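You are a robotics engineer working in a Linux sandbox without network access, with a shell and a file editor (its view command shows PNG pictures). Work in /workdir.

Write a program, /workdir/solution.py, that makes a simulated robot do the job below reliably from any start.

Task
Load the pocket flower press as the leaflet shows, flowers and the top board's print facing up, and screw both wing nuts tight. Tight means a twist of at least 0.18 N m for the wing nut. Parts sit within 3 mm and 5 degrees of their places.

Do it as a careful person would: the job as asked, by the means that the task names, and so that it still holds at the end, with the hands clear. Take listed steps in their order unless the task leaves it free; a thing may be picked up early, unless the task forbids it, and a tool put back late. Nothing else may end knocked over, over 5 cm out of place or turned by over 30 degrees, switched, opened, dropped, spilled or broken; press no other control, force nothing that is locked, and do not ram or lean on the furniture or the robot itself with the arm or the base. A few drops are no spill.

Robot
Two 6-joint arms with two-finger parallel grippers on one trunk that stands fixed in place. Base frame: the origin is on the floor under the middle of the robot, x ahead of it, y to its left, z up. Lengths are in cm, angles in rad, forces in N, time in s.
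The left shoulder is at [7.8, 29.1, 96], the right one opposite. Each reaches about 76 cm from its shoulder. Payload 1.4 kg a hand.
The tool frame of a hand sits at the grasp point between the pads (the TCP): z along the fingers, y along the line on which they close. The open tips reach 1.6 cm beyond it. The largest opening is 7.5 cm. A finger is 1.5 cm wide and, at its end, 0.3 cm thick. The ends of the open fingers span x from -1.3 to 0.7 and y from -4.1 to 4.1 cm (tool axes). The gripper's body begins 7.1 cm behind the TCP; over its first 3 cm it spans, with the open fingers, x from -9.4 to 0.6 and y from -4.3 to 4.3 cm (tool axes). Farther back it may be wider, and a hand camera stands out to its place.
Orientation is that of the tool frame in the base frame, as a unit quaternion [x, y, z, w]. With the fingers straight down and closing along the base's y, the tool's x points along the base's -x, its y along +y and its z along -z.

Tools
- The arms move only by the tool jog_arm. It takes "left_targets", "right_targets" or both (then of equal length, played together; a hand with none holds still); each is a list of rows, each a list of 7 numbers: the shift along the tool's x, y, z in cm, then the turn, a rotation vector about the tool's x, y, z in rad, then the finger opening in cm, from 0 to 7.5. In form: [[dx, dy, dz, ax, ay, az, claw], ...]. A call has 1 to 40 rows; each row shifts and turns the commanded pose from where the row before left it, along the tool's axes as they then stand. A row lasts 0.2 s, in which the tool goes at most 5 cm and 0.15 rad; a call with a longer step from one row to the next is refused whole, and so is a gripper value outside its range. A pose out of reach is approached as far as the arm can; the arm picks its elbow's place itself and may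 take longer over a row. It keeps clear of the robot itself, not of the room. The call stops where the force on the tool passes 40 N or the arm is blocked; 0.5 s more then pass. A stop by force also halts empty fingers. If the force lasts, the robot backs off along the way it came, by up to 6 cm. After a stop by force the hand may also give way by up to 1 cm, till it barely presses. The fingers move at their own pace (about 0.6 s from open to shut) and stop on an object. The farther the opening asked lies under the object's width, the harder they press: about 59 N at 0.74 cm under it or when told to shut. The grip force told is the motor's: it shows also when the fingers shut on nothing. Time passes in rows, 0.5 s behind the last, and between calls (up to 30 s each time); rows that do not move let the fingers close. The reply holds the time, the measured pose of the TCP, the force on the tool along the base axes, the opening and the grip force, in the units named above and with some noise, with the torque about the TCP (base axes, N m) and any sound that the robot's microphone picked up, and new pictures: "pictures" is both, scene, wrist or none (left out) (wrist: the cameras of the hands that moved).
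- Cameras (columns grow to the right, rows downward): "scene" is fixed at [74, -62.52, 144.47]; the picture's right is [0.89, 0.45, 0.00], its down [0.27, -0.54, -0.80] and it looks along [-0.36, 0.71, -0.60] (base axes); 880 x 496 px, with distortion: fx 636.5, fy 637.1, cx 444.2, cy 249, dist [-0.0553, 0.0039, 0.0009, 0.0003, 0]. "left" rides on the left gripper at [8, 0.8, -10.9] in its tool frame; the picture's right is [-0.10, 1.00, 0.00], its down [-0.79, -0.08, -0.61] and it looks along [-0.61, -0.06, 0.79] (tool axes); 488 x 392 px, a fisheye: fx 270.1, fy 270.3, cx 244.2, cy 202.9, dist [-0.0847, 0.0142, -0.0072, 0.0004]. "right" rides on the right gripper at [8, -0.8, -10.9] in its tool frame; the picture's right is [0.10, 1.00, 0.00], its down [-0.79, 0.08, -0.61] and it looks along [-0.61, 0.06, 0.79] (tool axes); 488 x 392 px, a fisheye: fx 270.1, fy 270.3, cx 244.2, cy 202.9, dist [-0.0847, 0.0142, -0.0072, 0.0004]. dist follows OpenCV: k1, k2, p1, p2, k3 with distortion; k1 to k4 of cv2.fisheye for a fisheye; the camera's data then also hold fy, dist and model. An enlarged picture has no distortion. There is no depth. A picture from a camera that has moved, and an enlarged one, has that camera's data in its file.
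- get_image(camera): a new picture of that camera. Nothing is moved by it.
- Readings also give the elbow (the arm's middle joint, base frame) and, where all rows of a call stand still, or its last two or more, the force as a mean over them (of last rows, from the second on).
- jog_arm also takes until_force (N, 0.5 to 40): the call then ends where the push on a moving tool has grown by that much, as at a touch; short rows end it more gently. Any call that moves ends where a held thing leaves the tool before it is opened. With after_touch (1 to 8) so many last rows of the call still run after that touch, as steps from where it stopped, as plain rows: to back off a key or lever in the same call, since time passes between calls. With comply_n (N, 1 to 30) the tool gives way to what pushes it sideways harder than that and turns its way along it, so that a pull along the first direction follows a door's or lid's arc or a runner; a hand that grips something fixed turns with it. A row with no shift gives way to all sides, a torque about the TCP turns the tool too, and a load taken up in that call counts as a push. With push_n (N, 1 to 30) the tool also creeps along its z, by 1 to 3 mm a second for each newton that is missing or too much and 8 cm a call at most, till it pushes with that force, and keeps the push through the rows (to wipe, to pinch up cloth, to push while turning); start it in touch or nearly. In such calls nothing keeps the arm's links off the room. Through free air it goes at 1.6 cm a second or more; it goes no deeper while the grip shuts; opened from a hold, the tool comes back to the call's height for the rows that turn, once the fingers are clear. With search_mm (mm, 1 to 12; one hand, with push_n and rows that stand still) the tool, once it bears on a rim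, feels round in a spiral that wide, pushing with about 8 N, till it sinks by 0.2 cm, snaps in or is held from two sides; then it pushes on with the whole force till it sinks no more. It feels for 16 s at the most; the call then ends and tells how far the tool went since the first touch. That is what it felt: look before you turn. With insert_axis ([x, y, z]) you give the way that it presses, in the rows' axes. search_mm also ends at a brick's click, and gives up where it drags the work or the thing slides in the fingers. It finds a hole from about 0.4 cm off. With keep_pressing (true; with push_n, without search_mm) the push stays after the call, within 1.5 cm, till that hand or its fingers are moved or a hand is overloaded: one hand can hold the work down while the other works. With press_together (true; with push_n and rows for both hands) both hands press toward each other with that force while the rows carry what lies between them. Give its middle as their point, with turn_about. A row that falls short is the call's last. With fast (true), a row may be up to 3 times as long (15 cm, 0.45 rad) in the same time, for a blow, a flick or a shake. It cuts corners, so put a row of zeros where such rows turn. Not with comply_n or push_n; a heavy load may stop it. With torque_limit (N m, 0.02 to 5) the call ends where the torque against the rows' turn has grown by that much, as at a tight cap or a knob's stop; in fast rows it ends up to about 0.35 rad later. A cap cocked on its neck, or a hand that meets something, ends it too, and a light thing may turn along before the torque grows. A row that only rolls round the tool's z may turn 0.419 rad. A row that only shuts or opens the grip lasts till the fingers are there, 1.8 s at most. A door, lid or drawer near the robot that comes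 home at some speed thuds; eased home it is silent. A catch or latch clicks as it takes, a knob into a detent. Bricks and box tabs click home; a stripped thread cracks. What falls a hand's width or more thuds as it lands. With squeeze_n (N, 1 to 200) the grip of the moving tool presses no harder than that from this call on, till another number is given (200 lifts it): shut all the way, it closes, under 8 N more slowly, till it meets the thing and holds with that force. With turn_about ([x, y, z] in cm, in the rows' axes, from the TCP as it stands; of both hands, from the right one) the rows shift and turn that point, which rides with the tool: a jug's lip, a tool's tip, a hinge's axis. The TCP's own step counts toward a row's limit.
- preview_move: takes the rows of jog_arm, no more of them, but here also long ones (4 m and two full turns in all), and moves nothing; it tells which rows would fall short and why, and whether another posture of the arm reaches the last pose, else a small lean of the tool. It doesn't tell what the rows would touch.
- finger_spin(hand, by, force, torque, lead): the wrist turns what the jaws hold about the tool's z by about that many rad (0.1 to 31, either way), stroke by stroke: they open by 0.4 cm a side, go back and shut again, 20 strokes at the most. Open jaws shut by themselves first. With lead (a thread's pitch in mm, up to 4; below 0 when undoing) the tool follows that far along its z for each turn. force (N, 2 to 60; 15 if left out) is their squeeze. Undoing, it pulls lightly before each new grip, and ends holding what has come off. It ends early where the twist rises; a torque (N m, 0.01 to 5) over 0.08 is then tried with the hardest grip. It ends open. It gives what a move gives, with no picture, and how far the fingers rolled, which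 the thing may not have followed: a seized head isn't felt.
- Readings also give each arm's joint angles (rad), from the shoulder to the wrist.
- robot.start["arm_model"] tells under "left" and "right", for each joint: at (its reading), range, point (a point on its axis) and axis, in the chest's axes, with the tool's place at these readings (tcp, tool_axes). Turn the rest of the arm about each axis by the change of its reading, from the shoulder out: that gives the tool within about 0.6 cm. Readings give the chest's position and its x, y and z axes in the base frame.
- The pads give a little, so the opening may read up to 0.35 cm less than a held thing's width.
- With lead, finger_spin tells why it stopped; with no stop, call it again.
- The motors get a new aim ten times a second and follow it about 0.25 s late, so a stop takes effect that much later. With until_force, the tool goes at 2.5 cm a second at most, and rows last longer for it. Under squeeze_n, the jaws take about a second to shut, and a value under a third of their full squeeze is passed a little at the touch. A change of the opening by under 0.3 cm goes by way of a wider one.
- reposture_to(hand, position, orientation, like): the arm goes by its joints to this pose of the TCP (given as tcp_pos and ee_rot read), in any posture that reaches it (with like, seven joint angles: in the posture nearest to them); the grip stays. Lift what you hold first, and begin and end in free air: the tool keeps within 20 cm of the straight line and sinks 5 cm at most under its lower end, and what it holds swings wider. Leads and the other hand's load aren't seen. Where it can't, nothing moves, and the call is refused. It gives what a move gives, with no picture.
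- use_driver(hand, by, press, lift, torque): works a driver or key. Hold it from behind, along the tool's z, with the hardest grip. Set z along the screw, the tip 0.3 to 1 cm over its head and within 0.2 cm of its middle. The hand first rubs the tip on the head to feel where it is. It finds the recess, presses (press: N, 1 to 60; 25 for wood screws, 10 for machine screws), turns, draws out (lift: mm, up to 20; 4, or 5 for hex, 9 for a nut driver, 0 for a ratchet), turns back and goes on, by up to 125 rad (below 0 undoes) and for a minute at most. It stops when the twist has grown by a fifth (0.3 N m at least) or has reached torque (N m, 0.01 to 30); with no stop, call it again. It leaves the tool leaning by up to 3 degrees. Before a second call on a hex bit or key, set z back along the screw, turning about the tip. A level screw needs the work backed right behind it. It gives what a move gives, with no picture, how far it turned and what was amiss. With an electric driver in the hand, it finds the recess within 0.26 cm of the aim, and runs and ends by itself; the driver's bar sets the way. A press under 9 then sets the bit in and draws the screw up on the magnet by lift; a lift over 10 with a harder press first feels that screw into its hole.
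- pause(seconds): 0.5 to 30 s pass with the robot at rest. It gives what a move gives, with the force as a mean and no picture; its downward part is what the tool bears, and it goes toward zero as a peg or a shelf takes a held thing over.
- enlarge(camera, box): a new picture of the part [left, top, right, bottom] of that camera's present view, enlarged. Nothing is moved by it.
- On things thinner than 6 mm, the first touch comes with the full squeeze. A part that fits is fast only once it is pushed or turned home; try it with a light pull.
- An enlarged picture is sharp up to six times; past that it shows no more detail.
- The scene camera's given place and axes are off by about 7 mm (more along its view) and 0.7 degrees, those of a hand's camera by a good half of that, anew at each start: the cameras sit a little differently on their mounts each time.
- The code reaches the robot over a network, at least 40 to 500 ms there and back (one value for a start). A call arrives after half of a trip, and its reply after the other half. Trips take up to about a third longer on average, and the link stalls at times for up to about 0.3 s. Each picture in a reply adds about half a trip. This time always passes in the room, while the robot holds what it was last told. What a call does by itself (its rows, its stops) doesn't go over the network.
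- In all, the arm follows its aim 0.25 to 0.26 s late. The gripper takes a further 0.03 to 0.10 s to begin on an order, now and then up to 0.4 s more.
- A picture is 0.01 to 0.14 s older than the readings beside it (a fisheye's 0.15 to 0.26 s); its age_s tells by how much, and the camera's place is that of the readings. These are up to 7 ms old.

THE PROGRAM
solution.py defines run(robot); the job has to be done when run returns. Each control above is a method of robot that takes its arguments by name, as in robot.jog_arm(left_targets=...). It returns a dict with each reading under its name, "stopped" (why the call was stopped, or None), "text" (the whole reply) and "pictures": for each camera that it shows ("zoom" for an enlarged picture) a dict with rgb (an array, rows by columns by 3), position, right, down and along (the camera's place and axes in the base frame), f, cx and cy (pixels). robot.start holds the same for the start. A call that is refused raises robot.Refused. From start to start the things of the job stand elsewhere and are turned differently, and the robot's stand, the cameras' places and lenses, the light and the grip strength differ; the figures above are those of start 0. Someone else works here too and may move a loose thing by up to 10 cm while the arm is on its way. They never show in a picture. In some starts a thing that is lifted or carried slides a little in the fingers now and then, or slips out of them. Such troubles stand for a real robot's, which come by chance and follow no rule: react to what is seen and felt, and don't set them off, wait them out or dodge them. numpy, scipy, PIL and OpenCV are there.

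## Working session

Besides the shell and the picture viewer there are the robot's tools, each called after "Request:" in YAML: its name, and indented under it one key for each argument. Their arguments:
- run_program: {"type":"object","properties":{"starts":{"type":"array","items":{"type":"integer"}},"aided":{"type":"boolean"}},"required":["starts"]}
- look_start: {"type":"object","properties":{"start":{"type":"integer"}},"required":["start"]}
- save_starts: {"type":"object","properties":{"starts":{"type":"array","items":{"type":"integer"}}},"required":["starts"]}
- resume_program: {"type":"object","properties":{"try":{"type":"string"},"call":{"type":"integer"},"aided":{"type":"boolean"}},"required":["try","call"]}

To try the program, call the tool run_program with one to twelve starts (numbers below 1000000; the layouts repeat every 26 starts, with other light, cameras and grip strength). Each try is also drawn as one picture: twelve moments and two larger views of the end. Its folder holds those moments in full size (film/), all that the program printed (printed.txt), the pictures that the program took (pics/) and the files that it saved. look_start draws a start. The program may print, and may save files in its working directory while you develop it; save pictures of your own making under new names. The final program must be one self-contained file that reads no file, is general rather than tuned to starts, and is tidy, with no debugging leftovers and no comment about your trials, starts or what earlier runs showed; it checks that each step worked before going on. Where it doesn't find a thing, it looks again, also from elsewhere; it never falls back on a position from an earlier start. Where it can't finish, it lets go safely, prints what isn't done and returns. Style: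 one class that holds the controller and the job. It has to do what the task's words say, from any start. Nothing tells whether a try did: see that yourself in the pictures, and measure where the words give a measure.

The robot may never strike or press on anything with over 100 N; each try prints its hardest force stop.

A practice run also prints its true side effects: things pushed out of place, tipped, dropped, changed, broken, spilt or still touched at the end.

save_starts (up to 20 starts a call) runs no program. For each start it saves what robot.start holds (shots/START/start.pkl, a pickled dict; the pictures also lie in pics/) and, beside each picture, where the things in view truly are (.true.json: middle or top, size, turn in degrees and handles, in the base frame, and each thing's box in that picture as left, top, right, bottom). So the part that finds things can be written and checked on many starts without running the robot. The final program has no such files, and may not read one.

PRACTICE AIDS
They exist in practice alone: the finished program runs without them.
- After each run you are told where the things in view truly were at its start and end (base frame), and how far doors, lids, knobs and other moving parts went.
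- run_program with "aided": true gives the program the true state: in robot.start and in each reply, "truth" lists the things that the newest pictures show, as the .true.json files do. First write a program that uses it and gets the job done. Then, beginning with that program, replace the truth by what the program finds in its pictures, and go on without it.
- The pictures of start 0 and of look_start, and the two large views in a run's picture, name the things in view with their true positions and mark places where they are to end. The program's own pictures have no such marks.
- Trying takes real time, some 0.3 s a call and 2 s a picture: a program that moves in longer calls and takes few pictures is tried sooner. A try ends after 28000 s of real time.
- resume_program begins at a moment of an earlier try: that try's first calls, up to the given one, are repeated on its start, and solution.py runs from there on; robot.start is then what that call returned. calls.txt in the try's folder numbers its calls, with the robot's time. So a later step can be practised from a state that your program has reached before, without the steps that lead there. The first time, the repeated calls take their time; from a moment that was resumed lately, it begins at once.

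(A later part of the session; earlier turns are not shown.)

Request:
run_program:
  starts: [26,29,30,31,32,33,34,35,37,41,45,48]
  aided: true

```text
start 26: the program ran to its end; ended at 751 s after 389 calls; force stops 0; side effects: none; picture: runs/032_start26/film.png
truly, at the start (base frame, cm): pocket press base middle [43.3, 8.3, 78.9], turned -52.0 degrees; fern blotter middle [62.3, -2.9, 77.8], turned -16.0 degrees; vent card middle [46.7, 17.7, 77.8], turned -45.0 degrees; daisy blotter middle [31.7, 37.3, 77.8], turned -48.0 degrees; vent card middle [32.8, 0.4, 77.8], turned -57.0 degrees; top board middle [39.1, 42.6, 78.1], turned -37.0 degrees; thick washer middle [45.5, -10.2, 78.0], turned -30.0 degrees; thick washer middle [50.3, -13.0, 78.0], turned -30.0 degrees; wing nut middle [47.7, -6.4, 77.7], turned -30.0 degrees; wing nut middle [52.5, -9.2, 77.7], turned -30.0 degrees; waxed sheet middle [23.3, 27.6, 76.0], turned 135.0 degrees; drying rest middle [32.8, 0.4, 76.8], turned -57.0 degrees; drying rest middle [46.7, 17.7, 76.8], turned -45.0 degrees; drying rest middle [39.1, 42.6, 76.8], turned -37.0 degrees; paper cup middle [27.4, 52.9, 80.5], turned 135.0 degrees; peg board middle [49.0, -9.7, 77.0], turned -30.0 degrees
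truly, at the end (base frame, cm): pocket press base middle [43.3, 8.3, 78.9], turned -52.0 degrees; fern blotter middle [43.2, 8.2, 78.4], turned -52.0 degrees; vent card middle [43.3, 8.2, 78.8], turned -52.0 degrees; daisy blotter middle [43.3, 8.2, 79.2], turned -52.0 degrees; vent card middle [43.4, 8.3, 79.6], turned -52.0 degrees; top board middle [43.3, 8.2, 80.3], turned -52.0 degrees; thick washer middle [47.3, 2.7, 81.7], turned -19.0 degrees; thick washer middle [50.6, -12.6, 78.1], turned -33.0 degrees; wing nut middle [47.7, -6.3, 77.7], turned -30.0 degrees; wing nut middle [52.5, -9.1, 77.7], turned -30.0 degrees; drying rest middle [31.7, 37.3, 76.8], turned -48.0 degrees; drying rest middle [39.1, 42.6, 76.8], turned -37.0 degrees; paper cup middle [27.4, 52.9, 80.5], turned 135.0 degrees; waxed sheet middle [23.3, 27.6, 76.0], turned 135.0 degrees; petal card middle [40.7, 54.8, 76.1], turned 133.0 degrees; drying rest middle [46.7, 17.7, 76.8], turned -45.0 degrees
UNFINISHED the first washer a washer could not be set on its bolt 387 part_is_on@190 see_part_at_bolt@212 see_part_at_bolt@217 see_part_at_bolt@222 see_part_at_bolt@227 see_part_at_bolt@232 see_part_at_bolt@237 see_part_at_bolt@242 see_part_at_bolt@247 thread_part@251 see_part_at_bolt@265 see_part_at_bolt@270 see_part_at_bolt@275 see_part_at_bolt@280 cpu 108 calls 389 clock 751

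start 29: the program ran to its end; ended at 1836 s after 745 calls; force stops 0; side effects: waxed sheet was pushed out of place; picture: runs/032_start29/film.png
truly, at the start (base frame, cm): pocket press base middle [45.0, 0.3, 78.9], turned -41.0 degrees; fern blotter middle [64.4, -8.9, 77.8], turned -21.0 degrees; vent card middle [53.4, 7.7, 77.8], turned -45.0 degrees; daisy blotter middle [37.2, 24.7, 77.8], turned -41.0 degrees; vent card middle [41.2, -9.7, 77.8], turned -48.0 degrees; top board middle [44.1, 28.7, 78.1], turned -43.0 degrees; thick washer middle [50.1, -21.1, 78.0], turned -64.0 degrees; thick washer middle [52.6, -26.1, 78.0], turned -64.0 degrees; wing nut middle [53.0, -18.9, 77.7], turned 115.0 degrees; wing nut middle [56.5, -24.2, 77.7], turned -64.0 degrees; waxed sheet middle [26.9, 17.0, 76.0], turned 135.0 degrees; drying rest middle [37.2, 24.7, 76.8], turned -41.0 degrees; drying rest middle [41.2, -9.7, 76.8], turned -48.0 degrees; drying rest middle [44.1, 28.7, 76.8], turned -43.0 degrees; drying rest middle [53.4, 7.7, 76.8], turned -45.0 degrees; paper cup middle [30.9, 42.3, 80.5], turned 135.0 degrees
truly, at the end (base frame, cm): pocket press base middle [45.4, 1.1, 78.9], turned -64.0 degrees; fern blotter middle [45.4, 1.1, 78.4], turned -64.0 degrees; vent card middle [45.4, 1.0, 79.6], turned -64.0 degrees; daisy blotter middle [45.4, 1.0, 79.2], turned -64.0 degrees; vent card middle [45.3, 0.9, 78.8], turned -64.0 degrees; top board middle [45.3, 1.1, 80.3], turned -63.0 degrees; thick washer middle [48.3, -4.9, 81.0], turned -69.0 degrees; thick washer middle [42.5, 7.0, 81.0], turned -45.0 degrees; wing nut middle [42.5, 7.0, 82.1], turned -8.0 degrees; wing nut middle [48.3, -4.9, 82.1], turned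 74.0 degrees; paper cup middle [30.9, 42.3, 80.5], turned 135.0 degrees; waxed sheet middle [31.6, 26.7, 76.0], turned 146.0 degrees; drying rest middle [42.4, 30.6, 76.8], turned -23.0 degrees; petal card middle [44.2, 44.2, 76.1], turned 133.0 degrees; drying rest middle [46.3, 32.4, 76.8], turned -23.0 degrees; grass seed head middle [49.1, 52.6, 76.1], turned 135.0 degrees
DONE screw@629 cpu 70 calls 745 clock 1836

start 30: the program ran to its end; ended at 1174 s after 589 calls; force stops 0; side effects: none; picture: runs/032_start30/film.png
truly, at the start (base frame, cm): pocket press base middle [40.5, 4.3, 78.9], turned -50.0 degrees; fern blotter middle [55.9, -8.5, 77.8], turned -29.0 degrees; vent card middle [46.7, 10.6, 77.8], turned -45.0 degrees; daisy blotter middle [32.4, 27.5, 77.8], turned -53.0 degrees; vent card middle [29.7, -1.6, 77.8], turned -69.0 degrees; top board middle [39.9, 35.5, 78.1], turned -47.0 degrees; thick washer middle [46.3, -18.5, 78.0], turned -56.0 degrees; thick washer middle [49.4, -23.2, 78.0], turned -56.0 degrees; wing nut middle [49.9, -16.1, 77.7], turned -56.0 degrees; wing nut middle [53.0, -20.7, 77.7], turned -56.0 degrees; waxed sheet middle [23.3, 20.5, 76.0], turned 135.0 degrees; drying rest middle [46.7, 10.6, 76.8], turned -45.0 degrees; drying rest middle [32.4, 27.5, 76.8], turned -53.0 degrees; drying rest middle [39.9, 35.5, 76.8], turned -47.0 degrees; drying rest middle [55.9, -8.5, 76.8], turned -29.0 degrees; peg board middle [49.6, -19.6, 77.0], turned -56.0 degrees
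truly, at the end (base frame, cm): pocket press base middle [26.5, 10.7, 79.8], turned -46.0 degrees; fern blotter middle [26.5, 10.6, 79.3], turned -46.0 degrees; vent card middle [26.4, 10.6, 79.7], turned -46.0 degrees; daisy blotter middle [26.5, 10.6, 80.1], turned -46.0 degrees; vent card middle [26.5, 10.6, 80.5], turned -46.0 degrees; top board middle [26.5, 10.9, 81.2], turned -45.0 degrees; thick washer middle [31.3, 6.3, 82.1], turned -24.0 degrees; thick washer middle [22.0, 15.7, 81.5], turned -5.0 degrees; wing nut middle [52.3, -15.6, 77.1], turned -81.0 degrees; wing nut middle [31.3, 6.4, 83.3], turned 129.0 degrees; paper cup middle [27.4, 45.8, 80.5], turned 135.0 degrees; drying rest middle [39.9, 35.5, 76.8], turned -47.0 degrees; drying rest middle [32.4, 27.5, 76.8], turned -53.0 degrees; petal card middle [40.7, 47.7, 76.1], turned 133.0 degrees; waxed sheet middle [23.3, 20.6, 76.0], turned 135.0 degrees; rose petal middle [48.3, 52.3, 76.1], turned 135.0 degrees
UNFINISHED the second wing nut the press was lost from sight 584 thread_part@492 see_part_at_bolt@512 slip:locate_press:nut@529 slip:thread_part:nut@529 see_part_at_bolt@565 cpu 95 calls 589 clock 1174

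start 31: the program ran to its end; ended at 1793 s after 711 calls; force stops 0; side effects: pp vent1 rest tipped; card petals was pushed out of place; waxed sheet was pushed out of place; picture: runs/032_start31/film.png
truly, at the start (base frame, cm): pocket press base middle [44.3, 0.6, 78.9], turned -45.0 degrees; fern blotter middle [63.8, -13.3, 77.8], turned -43.0 degrees; vent card middle [50.8, 9.5, 77.8], turned -50.0 degrees; daisy blotter middle [36.2, 26.9, 77.8], turned -43.0 degrees; vent card middle [34.0, -6.3, 77.8], turned -58.0 degrees; top board middle [43.7, 31.8, 78.1], turned -44.0 degrees; thick washer middle [48.3, -17.7, 78.0], turned -56.0 degrees; thick washer middle [51.4, -22.4, 78.0], turned -56.0 degrees; wing nut middle [52.0, -15.3, 77.7], turned -56.0 degrees; wing nut middle [55.1, -19.9, 77.7], turned -56.0 degrees; waxed sheet middle [26.9, 17.0, 76.0], turned 135.0 degrees; drying rest middle [36.2, 26.9, 76.8], turned -43.0 degrees; peg board middle [51.7, -18.8, 77.0], turned -56.0 degrees; drying rest middle [50.8, 9.5, 76.8], turned -50.0 degrees; drying rest middle [43.7, 31.8, 76.8], turned -44.0 degrees; paper cup middle [30.9, 42.3, 80.5], turned 135.0 degrees
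truly, at the end (base frame, cm): pocket press base middle [44.4, 1.3, 78.9], turned -63.0 degrees; fern blotter middle [44.4, 1.3, 78.4], turned -63.0 degrees; vent card middle [44.4, 1.3, 79.6], turned -63.0 degrees; daisy blotter middle [44.4, 1.3, 79.2], turned -63.0 degrees; vent card middle [44.4, 1.3, 78.8], turned -63.0 degrees; top board middle [44.3, 1.4, 80.3], turned -63.0 degrees; thick washer middle [41.4, 7.2, 81.0], turned -40.0 degrees; thick washer middle [47.4, -4.6, 81.0], turned -56.0 degrees; wing nut middle [47.3, -4.6, 82.1], turned 52.0 degrees; wing nut middle [41.4, 7.2, 82.1], turned 177.0 degrees; paper cup middle [30.9, 42.3, 80.5], turned 135.0 degrees; waxed sheet middle [41.4, 30.3, 76.0], turned 169.0 degrees; drying rest middle [45.6, 37.7, 76.8], turned -11.0 degrees; petal card middle [43.8, 48.7, 76.1], turned 169.0 degrees; drying rest middle [49.4, 40.3, 76.8], turned -11.0 degrees; grass seed head middle [49.2, 54.6, 76.1], turned 154.0 degrees
DONE see_card@50 screw@607 cpu 70 calls 711 clock 1793

start 32: the program ran to its end; ended at 1961 s after 710 calls; force stops 0; side effects: waxed sheet was pushed out of place; picture: runs/032_start32/film.png
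truly, at the start (base frame, cm): pocket press base middle [46.9, 19.2, 78.9], turned -42.0 degrees; fern blotter middle [65.9, 10.7, 77.8], turned -41.0 degrees; vent card middle [53.7, 24.7, 77.8], turned -45.0 degrees; daisy blotter middle [40.2, 42.0, 77.8], turned -48.0 degrees; vent card middle [40.3, 13.7, 77.8], turned -47.0 degrees; top board middle [44.8, 50.3, 78.1], turned -50.0 degrees; thick washer middle [49.4, 1.3, 78.0], turned -38.0 degrees; thick washer middle [53.8, -2.2, 78.0], turned -38.0 degrees; wing nut middle [52.2, 4.8, 77.7], turned -38.0 degrees; wing nut middle [56.6, 1.3, 77.7], turned -38.0 degrees; waxed sheet middle [30.4, 34.6, 76.0], turned 135.0 degrees; drying rest middle [40.3, 13.7, 76.8], turned -47.0 degrees; drying rest middle [40.2, 42.0, 76.8], turned -48.0 degrees; drying rest middle [53.7, 24.7, 76.8], turned -45.0 degrees; drying rest middle [44.8, 50.3, 76.8], turned -50.0 degrees; paper cup middle [34.5, 60.0, 80.5], turned 135.0 degrees
truly, at the end (base frame, cm): pocket press base middle [45.1, 19.5, 78.9], turned -58.0 degrees; fern blotter middle [45.2, 19.5, 78.4], turned -58.0 degrees; vent card middle [45.2, 19.4, 79.6], turned -58.0 degrees; daisy blotter middle [45.2, 19.5, 79.2], turned -58.0 degrees; vent card middle [45.2, 19.5, 78.8], turned -58.0 degrees; top board middle [45.1, 19.6, 80.3], turned -57.0 degrees; thick washer middle [48.7, 13.9, 81.0], turned -41.0 degrees; thick washer middle [41.6, 25.1, 81.0], turned -25.0 degrees; wing nut middle [48.6, 13.9, 82.1], turned 72.0 degrees; wing nut middle [41.6, 25.1, 82.1], turned -176.0 degrees; drying rest middle [28.7, 39.8, 76.8], turned -24.0 degrees; waxed sheet middle [40.9, 45.4, 76.0], turned 158.0 degrees; paper cup middle [34.5, 60.0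, 80.5], turned 135.0 degrees; drying rest middle [49.0, 51.3, 76.8], turned -28.0 degrees; drying rest middle [49.1, 54.9, 76.8], turned -29.0 degrees; petal card middle [49.0, 64.2, 76.1], turned 144.0 degrees
DONE screw@616 cpu 71 calls 710 clock 1961

start 33: the program ran to its end; ended at 716 s after 336 calls; force stops 0; side effects: none; picture: runs/032_start33/film.png
truly, at the start (base frame, cm): pocket press base middle [46.2, 3.9, 78.9], turned -48.0 degrees; fern blotter middle [63.6, -4.9, 77.8], turned -49.0 degrees; vent card middle [47.0, 16.2, 77.8], turned -54.0 degrees; daisy blotter middle [34.1, 31.2, 77.8], turned -50.0 degrees; vent card middle [39.4, -4.3, 77.8], turned -49.0 degrees; top board middle [42.2, 39.7, 78.1], turned -42.0 degrees; thick washer middle [53.5, -15.5, 78.0], turned -61.0 degrees; thick washer middle [56.2, -20.5, 78.0], turned -61.0 degrees; wing nut middle [57.3, -13.4, 77.7], turned -61.0 degrees; wing nut middle [60.1, -18.3, 77.7], turned -61.0 degrees; waxed sheet middle [26.9, 24.0, 76.0], turned 135.0 degrees; drying rest middle [47.0, 16.2, 76.8], turned -54.0 degrees; drying rest middle [34.1, 31.2, 76.8], turned -50.0 degrees; drying rest middle [39.4, -4.3, 76.8], turned -49.0 degrees; drying rest middle [42.2, 39.7, 76.8], turned -42.0 degrees; paper cup middle [30.9, 49.4, 80.5], turned 135.0 degrees
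truly, at the end (base frame, cm): pocket press base middle [46.2, 3.8, 78.9], turned -48.0 degrees; fern blotter middle [46.2, 3.8, 78.4], turned -48.0 degrees; vent card middle [46.3, 3.7, 79.6], turned -48.0 degrees; daisy blotter middle [46.3, 3.8, 79.2], turned -48.0 degrees; vent card middle [46.3, 3.7, 78.8], turned -48.0 degrees; top board middle [46.3, 3.7, 80.3], turned -48.0 degrees; thick washer middle [50.6, -1.1, 81.0], turned -45.0 degrees; thick washer middle [55.9, -20.2, 78.2], turned -58.0 degrees; wing nut middle [57.3, -13.4, 77.7], turned -62.0 degrees; wing nut middle [59.9, -18.3, 77.7], turned -62.0 degrees; paper cup middle [30.9, 49.4, 80.5], turned 135.0 degrees; drying rest middle [34.1, 31.2, 76.8], turned -50.0 degrees; drying rest middle [42.2, 39.7, 76.8], turned -42.0 degrees; waxed sheet middle [26.9, 24.0, 76.0], turned 135.0 degrees; petal card middle [44.2, 51.2, 76.1], turned 133.0 degrees; drying rest middle [47.0, 16.2, 76.8], turned -54.0 degrees
UNFINISHED the second washer a washer could not be set on its bolt 334 thread_part@282 sight_part@290 take_part@292 sight_part@297 take_part@299 sight_part@304 take_part@306 sight_part@311 take_part@313 sight_part@318 take_part@320 sight_part@325 take_part@327 sight_part@332 cpu 95 calls 336 clock 716

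start 34: the program ran to its end; ended at 477 s after 217 calls; force stops 0; side effects: none; picture: runs/032_start34/film.png
truly, at the start (base frame, cm): pocket press base middle [42.9, 7.7, 78.9], turned -50.0 degrees; fern blotter middle [63.9, -7.0, 77.8], turned -39.0 degrees; vent card middle [50.9, 17.0, 77.8], turned -47.0 degrees; daisy blotter middle [36.9, 29.7, 77.8], turned -46.0 degrees; vent card middle [38.0, -1.7, 77.8], turned -53.0 degrees; top board middle [43.0, 37.3, 78.1], turned -46.0 degrees; thick washer middle [50.2, -12.4, 78.0], turned -54.0 degrees; thick washer middle [53.5, -16.9, 78.0], turned -54.0 degrees; wing nut middle [53.7, -9.8, 77.7], turned -54.0 degrees; wing nut middle [57.0, -14.3, 77.7], turned -54.0 degrees; waxed sheet middle [26.9, 24.0, 76.0], turned 135.0 degrees; drying rest middle [38.0, -1.7, 76.8], turned -53.0 degrees; drying rest middle [36.9, 29.7, 76.8], turned -46.0 degrees; drying rest middle [50.9, 17.0, 76.8], turned -47.0 degrees; drying rest middle [43.0, 37.3, 76.8], turned -46.0 degrees; peg board middle [53.6, -13.4, 77.0], turned -54.0 degrees
truly, at the end (base frame, cm): pocket press base middle [42.9, 7.7, 78.9], turned -49.0 degrees; fern blotter middle [42.9, 7.8, 78.4], turned -49.0 degrees; vent card middle [43.0, 7.7, 79.6], turned -49.0 degrees; daisy blotter middle [42.9, 7.6, 79.2], turned -49.0 degrees; vent card middle [43.1, 7.7, 78.8], turned -49.0 degrees; top board middle [38.6, 33.3, 77.4], turned -43.0 degrees; thick washer middle [50.2, -12.4, 78.0], turned -54.0 degrees; thick washer middle [53.5, -16.9, 78.0], turned -54.0 degrees; wing nut middle [53.7, -9.8, 77.7], turned -54.0 degrees; wing nut middle [57.0, -14.3, 77.7], turned -54.0 degrees; paper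 cup middle [30.9, 49.4, 80.5], turned 135.0 degrees; drying rest middle [37.1, 29.7, 76.8], turned -47.0 degrees; drying rest middle [43.0, 37.3, 76.8], turned -46.0 degrees; waxed sheet middle [26.9, 24.0, 76.0], turned 135.0 degrees; petal card middle [44.2, 51.2, 76.1], turned 133.0 degrees; rose petal middle [51.8, 55.8, 76.1], turned 135.0 degrees
UNFINISHED laying the board the board could not be laid 213 slip:take_card:daisy@99 slip:thread_card:board@157 sight_card@162 take_card@162 take_card@177 sight_card@180 take_card@180 sight_card@185 take_card@185 sight_card@198 take_card@198 sight_card@203 take_card@203 sight_card@208 cpu 100 calls 217 clock 477

start 35: the program ran to its end; ended at 1230 s after 540 calls; force stops 0; side effects: none; picture: runs/032_start35/film.png
truly, at the start (base frame, cm): pocket press base middle [46.6, 4.2, 78.9], turned -54.0 degrees; fern blotter middle [64.5, -3.8, 77.8], turned -54.0 degrees; vent card middle [50.2, 14.1, 77.8], turned -45.0 degrees; daisy blotter middle [34.3, 33.4, 77.8], turned -51.0 degrees; vent card middle [33.6, 1.3, 77.8], turned -28.0 degrees; top board middle [41.1, 39.7, 78.1], turned -54.0 degrees; thick washer middle [52.0, -18.9, 78.0], turned -33.0 degrees; thick washer middle [56.7, -21.9, 78.0], turned -33.0 degrees; wing nut middle [54.4, -15.2, 77.7], turned -33.0 degrees; wing nut middle [59.1, -18.3, 77.7], turned -33.0 degrees; drying rest middle [33.6, 1.3, 76.8], turned -28.0 degrees; waxed sheet middle [26.9, 24.0, 76.0], turned 135.0 degrees; drying rest middle [50.2, 14.1, 76.8], turned -45.0 degrees; drying rest middle [34.3, 33.4, 76.8], turned -51.0 degrees; drying rest middle [41.1, 39.7, 76.8], turned -54.0 degrees; paper cup middle [30.9, 49.4, 80.5],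 turned 135.0 degrees
truly, at the end (base frame, cm): pocket press base middle [47.3, 4.3, 78.9], turned -87.0 degrees; fern blotter middle [47.3, 4.3, 78.4], turned -88.0 degrees; vent card middle [47.4, 4.3, 78.8], turned -87.0 degrees; daisy blotter middle [47.3, 4.3, 79.2], turned -87.0 degrees; vent card middle [47.3, 4.3, 79.6], turned -87.0 degrees; top board middle [47.4, 4.3, 80.3], turned -86.0 degrees; thick washer middle [46.9, 10.9, 81.0], turned -35.0 degrees; thick washer middle [47.7, -2.2, 81.0], turned -45.0 degrees; wing nut middle [47.7, -2.3, 82.1], turned 61.0 degrees; wing nut middle [47.0, 10.9, 82.1], turned -162.0 degrees; paper cup middle [30.9, 49.4, 80.5], turned 135.0 degrees; drying rest middle [34.3, 33.4, 76.8], turned -51.0 degrees; drying rest middle [41.1, 39.7, 76.8], turned -54.0 degrees; waxed sheet middle [26.9, 24.0, 76.0], turned 135.0 degrees; petal card middle [44.2, 51.2, 76.1], turned 133.0 degrees; rose petal middle [51.8, 55.8, 76.1], turned 135.0 degrees
DONE see_part_at_bolt@365 cpu 65 calls 540 clock 1230

start 37: the program ran to its end; ended at 1830 s after 697 calls; force stops 0; side effects: waxed sheet was pushed out of place; picture: runs/032_start37/film.png
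truly, at the start (base frame, cm): pocket press base middle [45.2, -2.6, 78.9], turned -46.0 degrees; fern blotter middle [66.9, -11.0, 77.8], turned -26.0 degrees; vent card middle [46.3, 8.3, 77.8], turned -44.0 degrees; daisy blotter middle [34.5, 24.8, 77.8], turned -54.0 degrees; vent card middle [37.5, -10.7, 77.8], turned -54.0 degrees; top board middle [43.2, 31.1, 78.1], turned -52.0 degrees; thick washer middle [52.8, -24.1, 78.0], turned -48.0 degrees; thick washer middle [56.5, -28.2, 78.0], turned -48.0 degrees; wing nut middle [56.0, -21.1, 77.7], turned -48.0 degrees; wing nut middle [59.8, -25.3, 77.7], turned -48.0 degrees; paper cup middle [30.9, 42.3, 80.5], turned 135.0 degrees; petal card middle [44.2, 44.2, 76.1], turned 133.0 degrees; drying rest middle [43.2, 31.1, 76.8], turned -52.0 degrees; drying rest middle [34.5, 24.8, 76.8], turned -54.0 degrees; grass seed head middle [49.1, 52.6, 76.1], turned 135.0 degrees; waxed sheet middle [26.9, 17.0, 76.0], turned 135.0 degrees
truly, at the end (base frame, cm): pocket press base middle [45.1, -1.5, 78.9], turned -72.0 degrees; fern blotter middle [45.1, -1.6, 78.4], turned -72.0 degrees; vent card middle [45.1, -1.7, 79.6], turned -72.0 degrees; daisy blotter middle [45.1, -1.6, 79.2], turned -72.0 degrees; vent card middle [45.1, -1.7, 78.8], turned -72.0 degrees; top board middle [45.1, -1.5, 80.3], turned -71.0 degrees; thick washer middle [47.2, -7.8, 81.0], turned -56.0 degrees; thick washer middle [43.1, 4.7, 81.0], turned -33.0 degrees; wing nut middle [43.1, 4.7, 82.1], turned 166.0 degrees; wing nut middle [47.2, -7.8, 82.1], turned 69.0 degrees; paper cup middle [30.9, 42.3, 80.5], turned 135.0 degrees; drying rest middle [37.5, 29.7, 76.8], turned -30.0 degrees; waxed sheet middle [30.8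, 24.3, 76.0], turned 150.0 degrees; drying rest middle [43.2, 31.1, 76.8], turned -52.0 degrees; petal card middle [44.2, 44.2, 76.1], turned 133.0 degrees; rose petal middle [51.8, 48.7, 76.1], turned 135.0 degrees
DONE screw@581 cpu 66 calls 697 clock 1830

start 41: the program ran to its end; ended at 1744 s after 672 calls; force stops 0; side effects: pp vent1 rest tipped; waxed sheet was pushed out of place; picture: runs/032_start41/film.png
truly, at the start (base frame, cm): pocket press base middle [44.3, 6.4, 78.9], turned -37.0 degrees; fern blotter middle [63.4, 1.2, 77.8], turned -47.0 degrees; vent card middle [52.0, 15.3, 77.8], turned -34.0 degrees; daisy blotter middle [36.5, 28.9, 77.8], turned -40.0 degrees; vent card middle [31.9, 2.3, 77.8], turned -57.0 degrees; top board middle [46.1, 35.7, 78.1], turned -48.0 degrees; thick washer middle [48.8, -12.5, 78.0], turned -35.0 degrees; thick washer middle [53.3, -15.7, 78.0], turned -35.0 degrees; wing nut middle [51.3, -8.9, 77.7], turned -35.0 degrees; wing nut middle [55.9, -12.1, 77.7], turned -35.0 degrees; waxed sheet middle [26.9, 24.0, 76.0], turned 135.0 degrees; drying rest middle [31.9, 2.3, 76.8], turned -57.0 degrees; drying rest middle [36.5, 28.9, 76.8], turned -40.0 degrees; drying rest middle [52.0, 15.3, 76.8], turned -34.0 degrees; drying rest middle [46.1, 35.7, 76.8], turned -48.0 degrees; paper cup middle [30.9, 49.4, 80.5], turned 135.0 degrees
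truly, at the end (base frame, cm): pocket press base middle [46.1, 16.3, 78.9], turned -54.0 degrees; fern blotter middle [46.1, 16.2, 78.4], turned -54.0 degrees; vent card middle [46.2, 16.3, 78.8], turned -54.0 degrees; daisy blotter middle [46.1, 16.2, 79.2], turned -54.0 degrees; vent card middle [46.2, 16.3, 79.6], turned -54.0 degrees; top board middle [46.0, 16.4, 80.3], turned -53.0 degrees; thick washer middle [50.1, 10.9, 81.0], turned -46.0 degrees; thick washer middle [42.2, 21.6, 81.0], turned -19.0 degrees; wing nut middle [50.0, 11.0, 82.1], turned 76.0 degrees; wing nut middle [42.2, 21.6, 82.1], turned -162.0 degrees; paper cup middle [30.9, 49.4, 80.5], turned 135.0 degrees; waxed sheet middle [32.0, 32.7, 76.0], turned 142.0 degrees; drying rest middle [42.1, 35.2, 76.8], turned -38.0 degrees; drying rest middle [46.6, 36.1, 76.8], turned -43.0 degrees; petal card middle [44.2, 51.2, 76.1], turned 133.0 degrees; rose petal middle [51.8, 55.8, 76.1], turned 135.0 degrees
UNFINISHED trying the first wing nut again the press was lost from sight 670 slip:take_card:fern@49 screw@593 cpu 69 calls 672 clock 1744

start 45: the program ran to its end; ended at 596 s after 328 calls; force stops 0; side effects: none; picture: runs/032_start45/film.png
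truly, at the start (base frame, cm): pocket press base middle [44.4, 6.8, 78.9], turned -34.0 degrees; fern blotter middle [68.8, -0.8, 77.8], turned -71.0 degrees; vent card middle [52.2, 14.9, 77.8], turned -45.0 degrees; daisy blotter middle [36.3, 33.0, 77.8], turned -50.0 degrees; vent card middle [31.2, 1.5, 77.8], turned -36.0 degrees; top board middle [44.6, 37.2, 78.1], turned -45.0 degrees; thick washer middle [48.1, -13.7, 78.0], turned -11.0 degrees; thick washer middle [53.6, -14.8, 78.0], turned -11.0 degrees; wing nut middle [49.0, -9.4, 77.7], turned -11.0 degrees; wing nut middle [53.7, -11.3, 77.7], turned -179.0 degrees; paper cup middle [30.9, 49.4, 80.5], turned 135.0 degrees; drying rest middle [31.2, 1.5, 76.8], turned -36.0 degrees; drying rest middle [36.3, 33.0, 76.8], turned -50.0 degrees; peg board middle [51.3, -12.1, 77.0], turned -11.0 degrees; petal card middle [44.2, 51.2, 76.1], turned 133.0 degrees; drying rest middle [44.6, 37.2, 76.8], turned -45.0 degrees
truly, at the end (base frame, cm): pocket press base middle [44.2, 6.7, 78.9], turned -33.0 degrees; fern blotter middle [44.2, 6.7, 78.4], turned -33.0 degrees; vent card middle [44.3, 6.7, 78.8], turned -33.0 degrees; daisy blotter middle [44.3, 6.7, 79.2], turned -33.0 degrees; vent card middle [44.4, 6.8, 79.6], turned -33.0 degrees; top board middle [44.3, 6.6, 80.3], turned -33.0 degrees; thick washer middle [48.1, -13.4, 78.1], turned -1.0 degrees; thick washer middle [49.7, 3.1, 81.0], turned 16.0 degrees; wing nut middle [49.0, -9.4, 77.7], turned -11.0 degrees; wing nut middle [50.9, -11.7, 77.7], turned -172.0 degrees; paper cup middle [30.9, 49.4, 80.5], turned 135.0 degrees; drying rest middle [36.3, 33.0, 76.8], turned -50.0 degrees; drying rest middle [44.6, 37.2, 76.8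], turned -45.0 degrees; waxed sheet middle [26.9, 24.0, 76.0], turned 135.0 degrees; petal card middle [44.2, 51.2, 76.1], turned 133.0 degrees; rose petal middle [51.8, 55.8, 76.1], turned 135.0 degrees
UNFINISHED the second washer a washer could not be set on its bolt 326 thread_part@274 sight_part@282 take_part@284 sight_part@289 take_part@291 sight_part@296 take_part@298 sight_part@303 take_part@305 sight_part@310 take_part@312 sight_part@317 take_part@319 sight_part@324 cpu 52 calls 328 clock 596

start 48: the program ran to its end; ended at 1935 s after 714 calls; force stops 0; side effects: pp vent1 rest tipped; waxed sheet was pushed out of place; picture: runs/032_start48/film.png
truly, at the start (base frame, cm): pocket press base middle [41.1, 2.6, 78.9], turned -35.0 degrees; fern blotter middle [57.5, -12.0, 77.8], turned -34.0 degrees; vent card middle [51.2, 9.9, 77.8], turned -48.0 degrees; daisy blotter middle [38.0, 22.8, 77.8], turned -36.0 degrees; vent card middle [31.8, -4.2, 77.8], turned -58.0 degrees; top board middle [45.4, 28.9, 78.1], turned -40.0 degrees; thick washer middle [45.7, -17.7, 78.0], turned -49.0 degrees; thick washer middle [49.4, -21.9, 78.0], turned -49.0 degrees; wing nut middle [49.1, -14.8, 77.7], turned -49.0 degrees; wing nut middle [52.7, -19.1, 77.7], turned -49.0 degrees; waxed sheet middle [26.9, 17.0, 76.0], turned 135.0 degrees; drying rest middle [31.8, -4.2, 76.8], turned -58.0 degrees; drying rest middle [38.0, 22.8, 76.8], turned -36.0 degrees; drying rest middle [51.2, 9.9, 76.8], turned -48.0 degrees; drying rest middle [45.4, 28.9, 76.8], turned -40.0 degrees; paper cup middle [30.9, 42.3, 80.5], turned 135.0 degrees
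truly, at the end (base frame, cm): pocket press base middle [40.7, 3.2, 78.9], turned -85.0 degrees; fern blotter middle [40.7, 3.2, 78.4], turned -85.0 degrees; vent card middle [40.7, 3.1, 78.8], turned -85.0 degrees; daisy blotter middle [40.7, 3.1, 79.2], turned -85.0 degrees; vent card middle [40.7, 3.1, 79.6], turned -85.0 degrees; top board middle [40.7, 3.3, 80.3], turned -84.0 degrees; thick washer middle [41.3, -3.4, 81.0], turned -80.0 degrees; thick washer middle [40.1, 9.8, 81.0], turned -60.0 degrees; wing nut middle [41.3, -3.4, 82.1], turned 80.0 degrees; wing nut middle [40.1, 9.8, 82.1], turned 168.0 degrees; paper cup middle [30.9, 42.3, 80.5], turned 135.0 degrees; petal card middle [44.2, 44.2, 76.1], turned 133.0 degrees; drying rest middle [47.5, 30.5, 76.8], turned -35.0 degrees; rose petal middle [51.8, 48.7, 76.1], turned 135.0 degrees; grass seed head middle [49.1, 52.6, 76.1], turned 135.0 degrees; pressed rosebud middle [47.9, 58.9, 76.1], turned 135.0 degrees
DONE see_part_at_bolt@381 screw@611 cpu 69 calls 714 clock 1935
```

```bash
cd /workdir; for s in 29 35 48; do grep CP runs/032_start$s/log.txt | awk '{printf "%s:%s,%s,%s ",$3,$1,$4,$5}'; echo; done; grep -v -e '>>' -e sight_nut runs/032_start29/log.txt | sed -n '/CP s10/,$p' | cut -c1-110 | sed -e 's/turn_nut<[0-9]* //' -e 's/rec -> //' | paste - - | cut -c1-200
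```

```text
s0:0,t0,wall0 s1:39,t93,wall183 s2:66,t152,wall301 s3:84,t188,wall355 s4:100,t223,wall501 s5:120,t258,wall559 s6:139,t299,wall626 s7:142,t310,wall640 s8:194,t393,wall785 s9:219,t438,wall856 s10:243,t478,wall921 s11:385,t845,wall2300 s12:415,t894,wall2386 s13:683,t1699,wall4035 s14:730,t1800,wall4374 end:743,t1828,wall4437 
s0:0,t0,wall0 s1:41,t95,wall160 s2:78,t163,wall310 s3:98,t199,wall378 s4:121,t247,wall543 s5:139,t279,wall598 s6:167,t335,wall705 s7:170,t347,wall717 s8:194,t387,wall779 s9:214,t422,wall824 s10:242,t465,wall900 s11:354,t780,wall2124 s12:387,t833,wall2221 s13:487,t1118,wall2869 s14:536,t1217,wall3147 end:538,t1222,wall3153 
s0:0,t0,wall0 s1:39,t101,wall195 s2:62,t157,wall301 s3:95,t223,wall495 s4:114,t264,wall561 s5:132,t301,wall623 s6:151,t342,wall683 s7:154,t354,wall699 s8:180,t406,wall783 s9:206,t456,wall851 s10:234,t506,wall926 s11:362,t882,wall2154 s12:417,t987,wall2317 s13:664,t1811,wall4288 s14:700,t1900,wall4601 end:712,t1927,wall4654 
243 CP s10 t478 wall921	246 locate_press<244 right -> rec q 0.60 (43.74 -0.70 78.20 | 0.0 -0.0 -43.3)
249 locate_press<247 left -> rec q 0.67 (43.65 -0.91 78.20 | 0.0 -0.0 -41.7)	257 hold_press<247 -> None q 0.67 5.15
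257 plan_swing<257 right 1 -> rec q [ 21.     3.23 108.23]	264 right False q w1.19 gent0 to h3 T0.10 t527
267 right False q w3.23 gent0 to h3 T0.11 t536	270 right False q w1.22 gent0 to h3 T0.10 t544
273 right False q w3.23 gent0 to h3 T0.09 t552	277 right False q w1.22 gent0 to h3 T0.11 t562
280 right False q w3.23 gent0 to h3 T0.06 t570	283 right False q w1.22 gent0 to h3 T0.10 t579
286 right False q w3.23 gent0 to h3 T0.09 t587	289 right False q w1.19 gent0 to h3 T0.09 t596
292 right False q w3.23 gent0 to h3 T0.08 t604	295 right False q w1.22 gent0 to h3 T0.11 t612
298 right False q w3.23 gent0 to h3 T0.09 t620	304 right False q w1.22 gent0 to h3 T0.15 t633
309 right False q w3.23 gent1 to h3 T0.12 t648	314 right False q w1.22 gent1 to h3 T0.08 t664
322 right False q w3.23 gent1 to h3 T0.12 t683	329 right False q w1.22 gent1 to h3 T0.11 t700
337 right False q w3.23 gent1 to h3 T0.12 t719	342 right False q w1.22 gent1 to h3 T0.04 t736
347 right False q w3.23 gent1 to h3 T0.11 t756	353 right False q w1.22 gent1 to h3 T0.16 t776
361 right False q w3.23 gent1 to h3 T0.14 t798	379 right True q w1.16 gent1 to h71 T0.07 t826
381 screw<257 right -> True q 0.90 0.79 0.92 	385 CP s11 t845 wall2300
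388 sight_part<387 right nut -> (51.57 -19.84 77.44 | 0.5 -0.1 111.3) q 0.90 	394 sight_part<393 right nut -> (51.54 -19.86 77.47 | 0.5 -0.1 111.3) q 0.83 
396 take_part<386 right nut -> True q 0.90 0.83 3.27 p17	398 see_part_at_bolt<397 right -1 -> [38.82  3.66 81.81] q 0.83 0.85 [-4.5 -0.7 11.3]
409 see_part_at_bolt<408 right -1 -> [38.65  3.47 82.08] q 0.81 0.78 [-0.3 -0.0 -1.7]	410 thread_part<396 right -1 -> True q 0.85 0.81 0.78 
414 locate_press<412 right -> rec q 0.36 0.26 0.53 (43.19 -1.28 78.20 | 0.0 -0.0 -46.0)	415 part_is_on<412 right nut -1 -> True q 0.53 0.85 0.71 
415 CP s12 t894 wall2386	423 locate_press<416 left -> rec q 0.41 0.32 0.56 (43.13 -1.41 78.20 | 0.0 -0.0 -44.5)
426 locate_press<424 right -> rec q 0.36 0.25 0.53 (43.10 -1.31 78.20 | 0.0 -0.0 -46.0)	429 brace_press<424 -> None q 0.36 0.25 0.53 
429 plan_swing<429 left -1 -> rec q [ 30.   -91.12  17.74]	434 left False q w1.22 gent0 to h-91 T0.11 t946
437 left False q w3.23 gent0 to h-91 T0.15 t954	440 left False q w1.22 gent0 to h-90 T0.11 t963
443 left False q w3.23 gent0 to h-90 T0.10 t971	446 left False q w1.22 gent0 to h-91 T0.11 t979
449 left False q w3.23 gent0 to h-90 T0.08 t987	452 left False q w1.22 gent0 to h-90 T0.10 t996
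455 left False q w3.23 gent0 to h-90 T0.10 t1004	458 left False q w1.22 gent0 to h-90 T0.14 t1012
461 left False q w3.23 gent0 to h-91 T0.07 t1020	464 left False q w1.22 gent0 to h-91 T0.08 t1028
467 left False q w3.23 gent0 to h-90 T0.16 t1036	471 left False q w1.22 gent0 to h-90 T0.08 t1046
474 left False q w3.23 gent0 to h-90 T0.09 t1054	477 left False q w1.22 gent0 to h-90 T0.11 t1062
480 left False q w3.23 gent0 to h-90 T0.10 t1070	485 left False q w1.22 gent1 to h-90 T0.08 t1088
490 left False q w3.23 gent1 to h-90 T0.13 t1106	495 left False q w1.22 gent1 to h-91 T0.05 t1125
500 left False q w3.23 gent1 to h-90 T0.12 t1143	505 left False q w1.22 gent1 to h-91 T0.16 t1163
510 left False q w3.23 gent1 to h-90 T0.07 t1182	521 left False q w1.22 gent1 to h-98 T-0.02 t1210
526 left False q w3.23 gent1 to h-90 T0.13 t1228	532 left False q w1.22 gent1 to h-90 T0.16 t1249
537 left False q w3.23 gent1 to h-91 T0.07 t1268	542 left False q w1.22 gent1 to h-90 T0.07 t1287
566 left False q w3.23 gent1 to h-97 T0.02 t1326	573 left False q w1.22 gent1 to h-90 T0.16 t1346
578 left False q w3.23 gent1 to h-91 T0.05 t1368	583 left False q w1.22 gent1 to h-90 T0.17 t1387
588 left False q w3.23 gent1 to h-90 T0.12 t1406	593 left False q w1.22 gent1 to h-90 T0.10 t1425
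597 left False q w3.23 gent1 to h-90 T0.11 t1444	602 left False q w1.22 gent1 to h-90 T0.11 t1465
607 left False q w3.23 gent1 to h-90 T0.18 t1485	612 left False q w1.22 gent1 to h-90 T0.18 t1505
617 left False q w3.23 gent1 to h-90 T0.08 t1523	622 left False q w1.22 gent1 to h-90 T0.09 t1544
627 left False q w3.23 gent1 to h-90 T0.15 t1563	629 screw<429 left -> False q 0.76 0.76 0.77 
635 locate_press<633 left -> rec q 0.65 (45.49 7.76 78.20 | 0.0 -0.0 -48.0)	641 locate_press<636 right -> rec q 0.28 0.41 0.53 (45.65 7.61 78.20 | 0.0 -0.0 -50.1)
643 brace_press<636 -> None q 0.28 0.41 0.53 	643 plan_swing<643 left -1 -> rec q [ 30.   -77.84  31.02]
650 left False q w1.22 gent1 to h-77 T0.12 t1629	656 left False q w3.23 gent1 to h-77 T0.16 t1648
677 left True q w1.16 gent1 to h-30 T0.07 t1682	679 screw<643 left -> True q 0.78 0.84 0.83 
683 CP s13 t1699 wall4035	692 locate_press<684 right -> rec q 0.59 0.32 0.29 (45.87 8.47 78.20 | 0.0 -0.0 -64.6)
695 locate_press<693 left -> rec q 0.53 (45.52 8.60 78.20 | 0.0 -0.0 -63.2)	699 hold_press<693 -> None q 0.53 5.15
699 plan_swing<699 right 1 -> rec q [ 24.   -14.57  94.29]	724 right True q w1.16 gent1 to h53 T0.06 t1781
726 screw<699 right -> True q 0.75 0.76 0.81 	730 CP s14 t1800 wall4374
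732 locate_press<730 left -> rec q 0.56 (45.53 8.69 78.20 | 0.0 -0.0 -64.6)	734 locate_press<732 left -> rec q 0.57 (45.55 8.67 78.20 | 0.0 -0.0 -64.6)
738 hold_press<732 -> None q 0.57 5.15	743 locate_press<741 left -> rec q 0.60 0.33 0.59 (44.45 0.34 78.20 | 0.0 -0.0 -64.5)
743 slide_press<732 -> None q 0.60 0.33 0.59 	743 CP end t1828 wall4437
```

View /workdir/runs/032_start29/film.png

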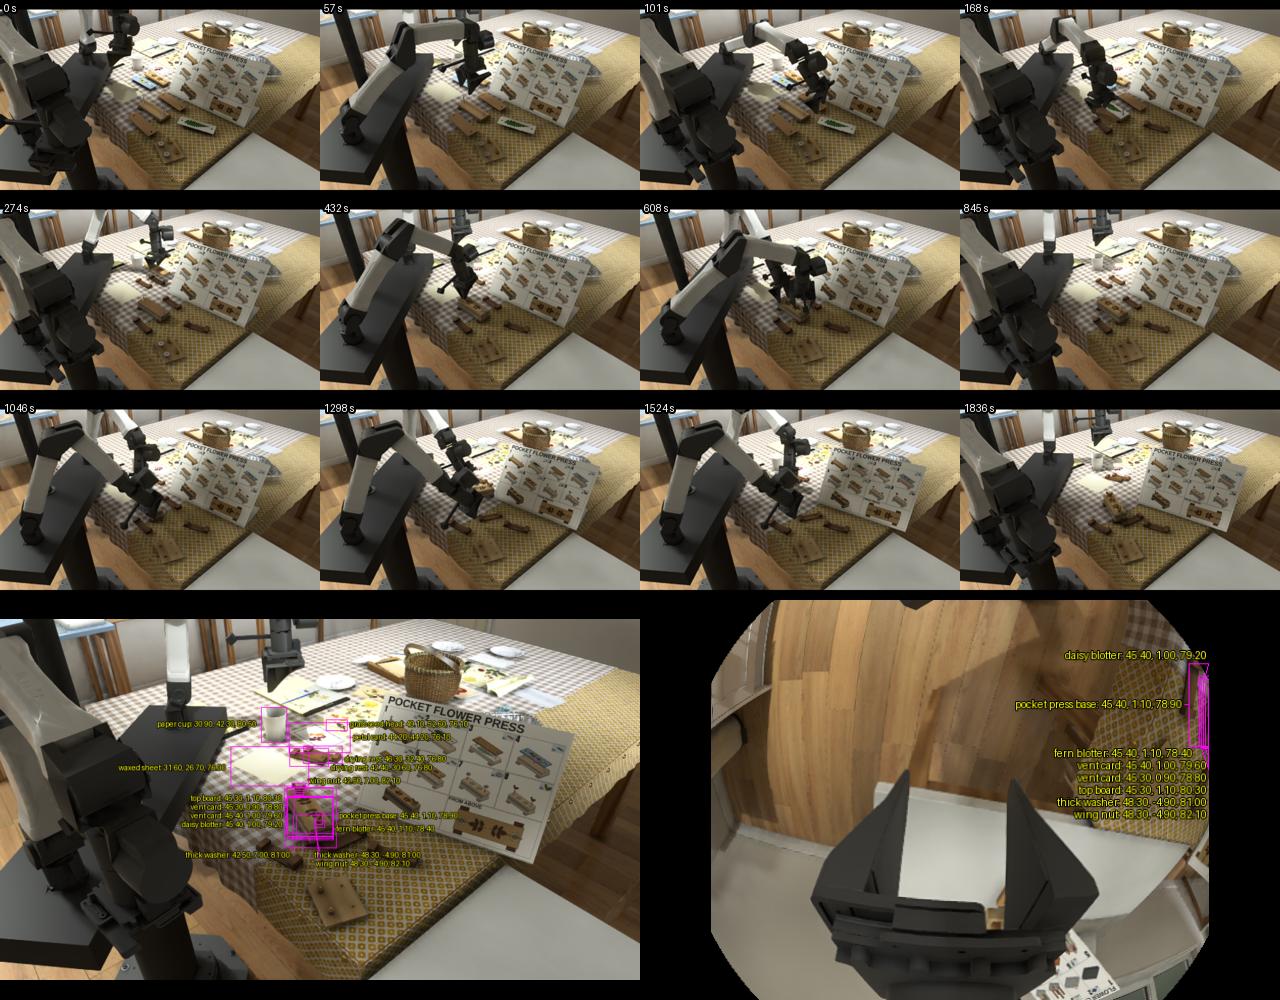

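```bash
cd /workdir; f(){ grep -v -e '>>' runs/032_start$1/log.txt | awk -v a=$2 -v b=$3 '$1>=a && $1<=b' | cut -c1-125 | sed -e 's/see_part_at_bolt/spab/' -e 's/0.0 -0.0//'; echo; }; f 26 160 215; f 33 185 292; f 45 190 284
```

```text
161 layer_is_on<160 left board -> True q 0.80 0.71 0.63 board
161 CP s6 t365 wall757
164 locate_press<162 right -> rec q 0.70 (43.26 8.92 78.20 |  -50.4)
164 CP s7 t376 wall773
167 search_parts<165 right washer -> None q [('washer', array([45.62, -9.36, 77.9 ]), 1.81), ('washer', array([ 50.57, -12.05
169 sight_part<168 right washer -> (45.98 -9.34 77.92 | -0.5 0.7 0.8) q 0.88 
176 sight_part<175 right washer -> (45.93 -9.24 77.94 | -0.5 0.7 1.3) q 0.81 
178 take_part<167 right washer -> True q 0.88 0.81 2.06 p27
180 spab<179 right 1 -> [47.27  3.73 82.  ] q 0.86 0.74 [4.0 -2.7 13.3]
185 spab<184 right 1 -> [47.24  3.87 81.96] q 0.85 0.76 [1.7 -1.9 -2.6]
185 thread_part<178 right 1 -> True q 0.74 0.85 0.76 
189 locate_press<187 right -> rec q 0.61 (43.26 8.93 78.20 |  -50.4)
190 part_is_on<187 right washer 1 -> False q 0.61 0.29 
202 search_parts<190 right washer -> None q [('washer', array([ 50.7 , -12.11,  77.82]), 1.8), ('nut', array([47.94, -5.49, 7
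204 sight_part<203 right washer -> (50.78 -11.91 77.88 | -0.5 0.7 -0.4) q 0.85 
208 sight_part<207 right washer -> (50.78 -11.91 77.95 | -0.6 0.8 -0.7) q 0.84 
210 take_part<202 right washer -> True q 0.85 0.84 2.08 p26
212 spab<211 right 1 -> None q 0.85 0.44 False
215 locate_press<213 right -> rec q 0.67 (43.37 8.96 78.20 |  -50.5)

187 spab<186 right 1 -> [50.65 -0.35 81.85] q 0.81 0.84 [1.0 1.6 -7.8]
187 thread_part<179 right 1 -> True q 0.63 0.81 0.84 
191 locate_press<189 right -> rec q 0.65 (46.11 4.36 78.20 |  -47.2)
192 part_is_on<189 right washer 1 -> True q 0.65 0.90 
192 CP s8 t462 wall878
195 sight_part<194 right washer -> (56.36 -19.46 78.18 | -0.2 0.5 4.4) q 0.92 
198 sight_part<197 right washer -> (56.39 -19.46 78.14 | -0.2 0.5 3.9) q 0.89 
200 take_part<193 right washer -> True q 0.92 0.89 1.94 p24
202 spab<201 right -1 -> [41.66  9.19 81.99] q 0.79 0.76 [-0.8 -0.3 10.1]
212 spab<211 right -1 -> [41.66  9.28 81.95] q 0.83 0.88 [0.0 -1.2 -1.3]
214 spab<213 right -1 -> [41.66  9.24 82.02] q 0.74 0.82 [0.4 -1.1 4.3]
220 spab<219 right -1 -> [41.64  9.3  81.97] q 0.84 0.88 [1.1 -0.9 -1.5]
222 spab<221 right -1 -> [41.66  9.31 82.05] q 0.76 0.80 [-1.0 -0.9 5.4]
226 spab<225 right -1 -> [41.62  9.29 81.94] q 0.86 0.87 [-0.1 -0.5 -1.5]
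228 spab<227 right -1 -> [41.66  9.3  81.99] q 0.80 0.88 [-4.5 -0.6 3.8]
238 spab<237 right -1 -> [41.65  9.31 81.93] q 0.85 0.88 [0.7 -0.4 -1.4]
240 spab<239 right -1 -> [41.63  9.27 82.01] q 0.76 0.80 [0.3 -0.6 5.3]
250 spab<249 right -1 -> [41.69  9.29 81.96] q 0.86 0.86 [-1.8 -0.4 -1.6]
252 spab<251 right -1 -> [41.69  9.26 82.01] q 0.76 0.84 [-4.1 -0.6 5.2]
260 spab<259 right -1 -> [41.7   9.29 81.95] q 0.84 0.88 [0.4 -0.4 -1.6]
262 spab<261 right -1 -> [41.7   9.27 82.  ] q 0.78 0.79 [0.1 -0.4 5.2]
269 spab<268 right -1 -> [41.7   9.28 81.96] q 0.85 0.88 [0.3 -0.7 -1.6]
271 spab<270 right -1 -> [41.69  9.26 81.99] q 0.78 0.83 [-1.1 -0.7 3.6]
281 spab<280 right -1 -> [41.66  9.3  81.96] q 0.84 0.88 [1.2 -0.3 -1.6]
282 thread_part<200 right -1 -> False q 0.83 0.84 0.88 
287 search_parts<285 right washer -> None q [('washer', array([ 56.44, -19.14,  77.23]), 1.58), ('nut', array([ 57.33, -12.36
290 sight_part<288 right washer -> None q 0.23 
292 take_part<287 right washer -> False q 0.23 4.06 p23

192 sight_part<191 right washer -> (48.58 -13.01 78.12 | -0.4 0.7 -0.1) q 0.86 
195 sight_part<194 right washer -> (48.57 -12.99 78.10 | -0.5 0.8 1.4) q 0.83 
197 take_part<190 right washer -> True q 0.86 0.83 1.95 p24
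199 spab<198 right -1 -> [39.04 11.65 81.35] q 0.76 0.73 [-9.5 -4.3 18.5]
209 spab<208 right -1 -> [39.01 11.59 81.23] q 0.76 0.77 [4.6 0.4 5.5]
211 spab<210 right -1 -> [39.1  11.74 81.34] q 0.78 0.75 [3.9 0.3 10.7]
219 spab<218 right -1 -> [39.16 11.99 81.24] q 0.74 0.74 [1.8 -1.2 5.2]
221 spab<220 right -1 -> [39.08 11.86 81.46] q 0.78 0.77 [1.9 -0.9 12.2]
225 spab<224 right -1 -> [39.23 11.92 81.25] q 0.72 0.74 [1.8 1.6 5.0]
227 spab<226 right -1 -> [39.19 11.87 81.36] q 0.74 0.77 [1.6 1.8 10.2]
231 spab<230 right -1 -> [39.28 12.01 81.23] q 0.74 0.72 [2.2 -0.6 5.2]
233 spab<232 right -1 -> [39.21 11.93 81.33] q 0.76 0.78 [2.7 -0.6 10.4]
243 spab<242 right -1 -> [39.27 12.01 81.28] q 0.80 0.68 [3.0 -0.3 -1.0]
245 spab<244 right -1 -> [39.25 11.97 81.32] q 0.77 0.74 [3.8 -0.2 5.5]
255 spab<254 right -1 -> [39.3  12.15 81.27] q 0.76 0.70 [2.3 -0.3 -0.5]
257 spab<256 right -1 -> [39.09 11.79 81.35] q 0.77 0.79 [9.6 0.2 8.1]
266 spab<265 right -1 -> [39.21 11.97 81.24] q 0.75 0.71 [2.3 -0.7 5.0]
268 spab<267 right -1 -> [39.12 11.81 81.33] q 0.75 0.78 [4.2 -0.4 12.1]
273 spab<272 right -1 -> [38.98 11.59 81.32] q 0.79 0.71 [7.0 -0.4 -1.2]
274 thread_part<197 right -1 -> False q 0.78 0.79 0.71 
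279 search_parts<277 right washer -> None q [('washer', array([ 48.42, -12.79,  77.78]), 1.42), ('nut', array([49.3 , -8.57, 
282 sight_part<280 right washer -> None q 0.16 
284 take_part<279 right washer -> False q 0.16 4.06 p23
```

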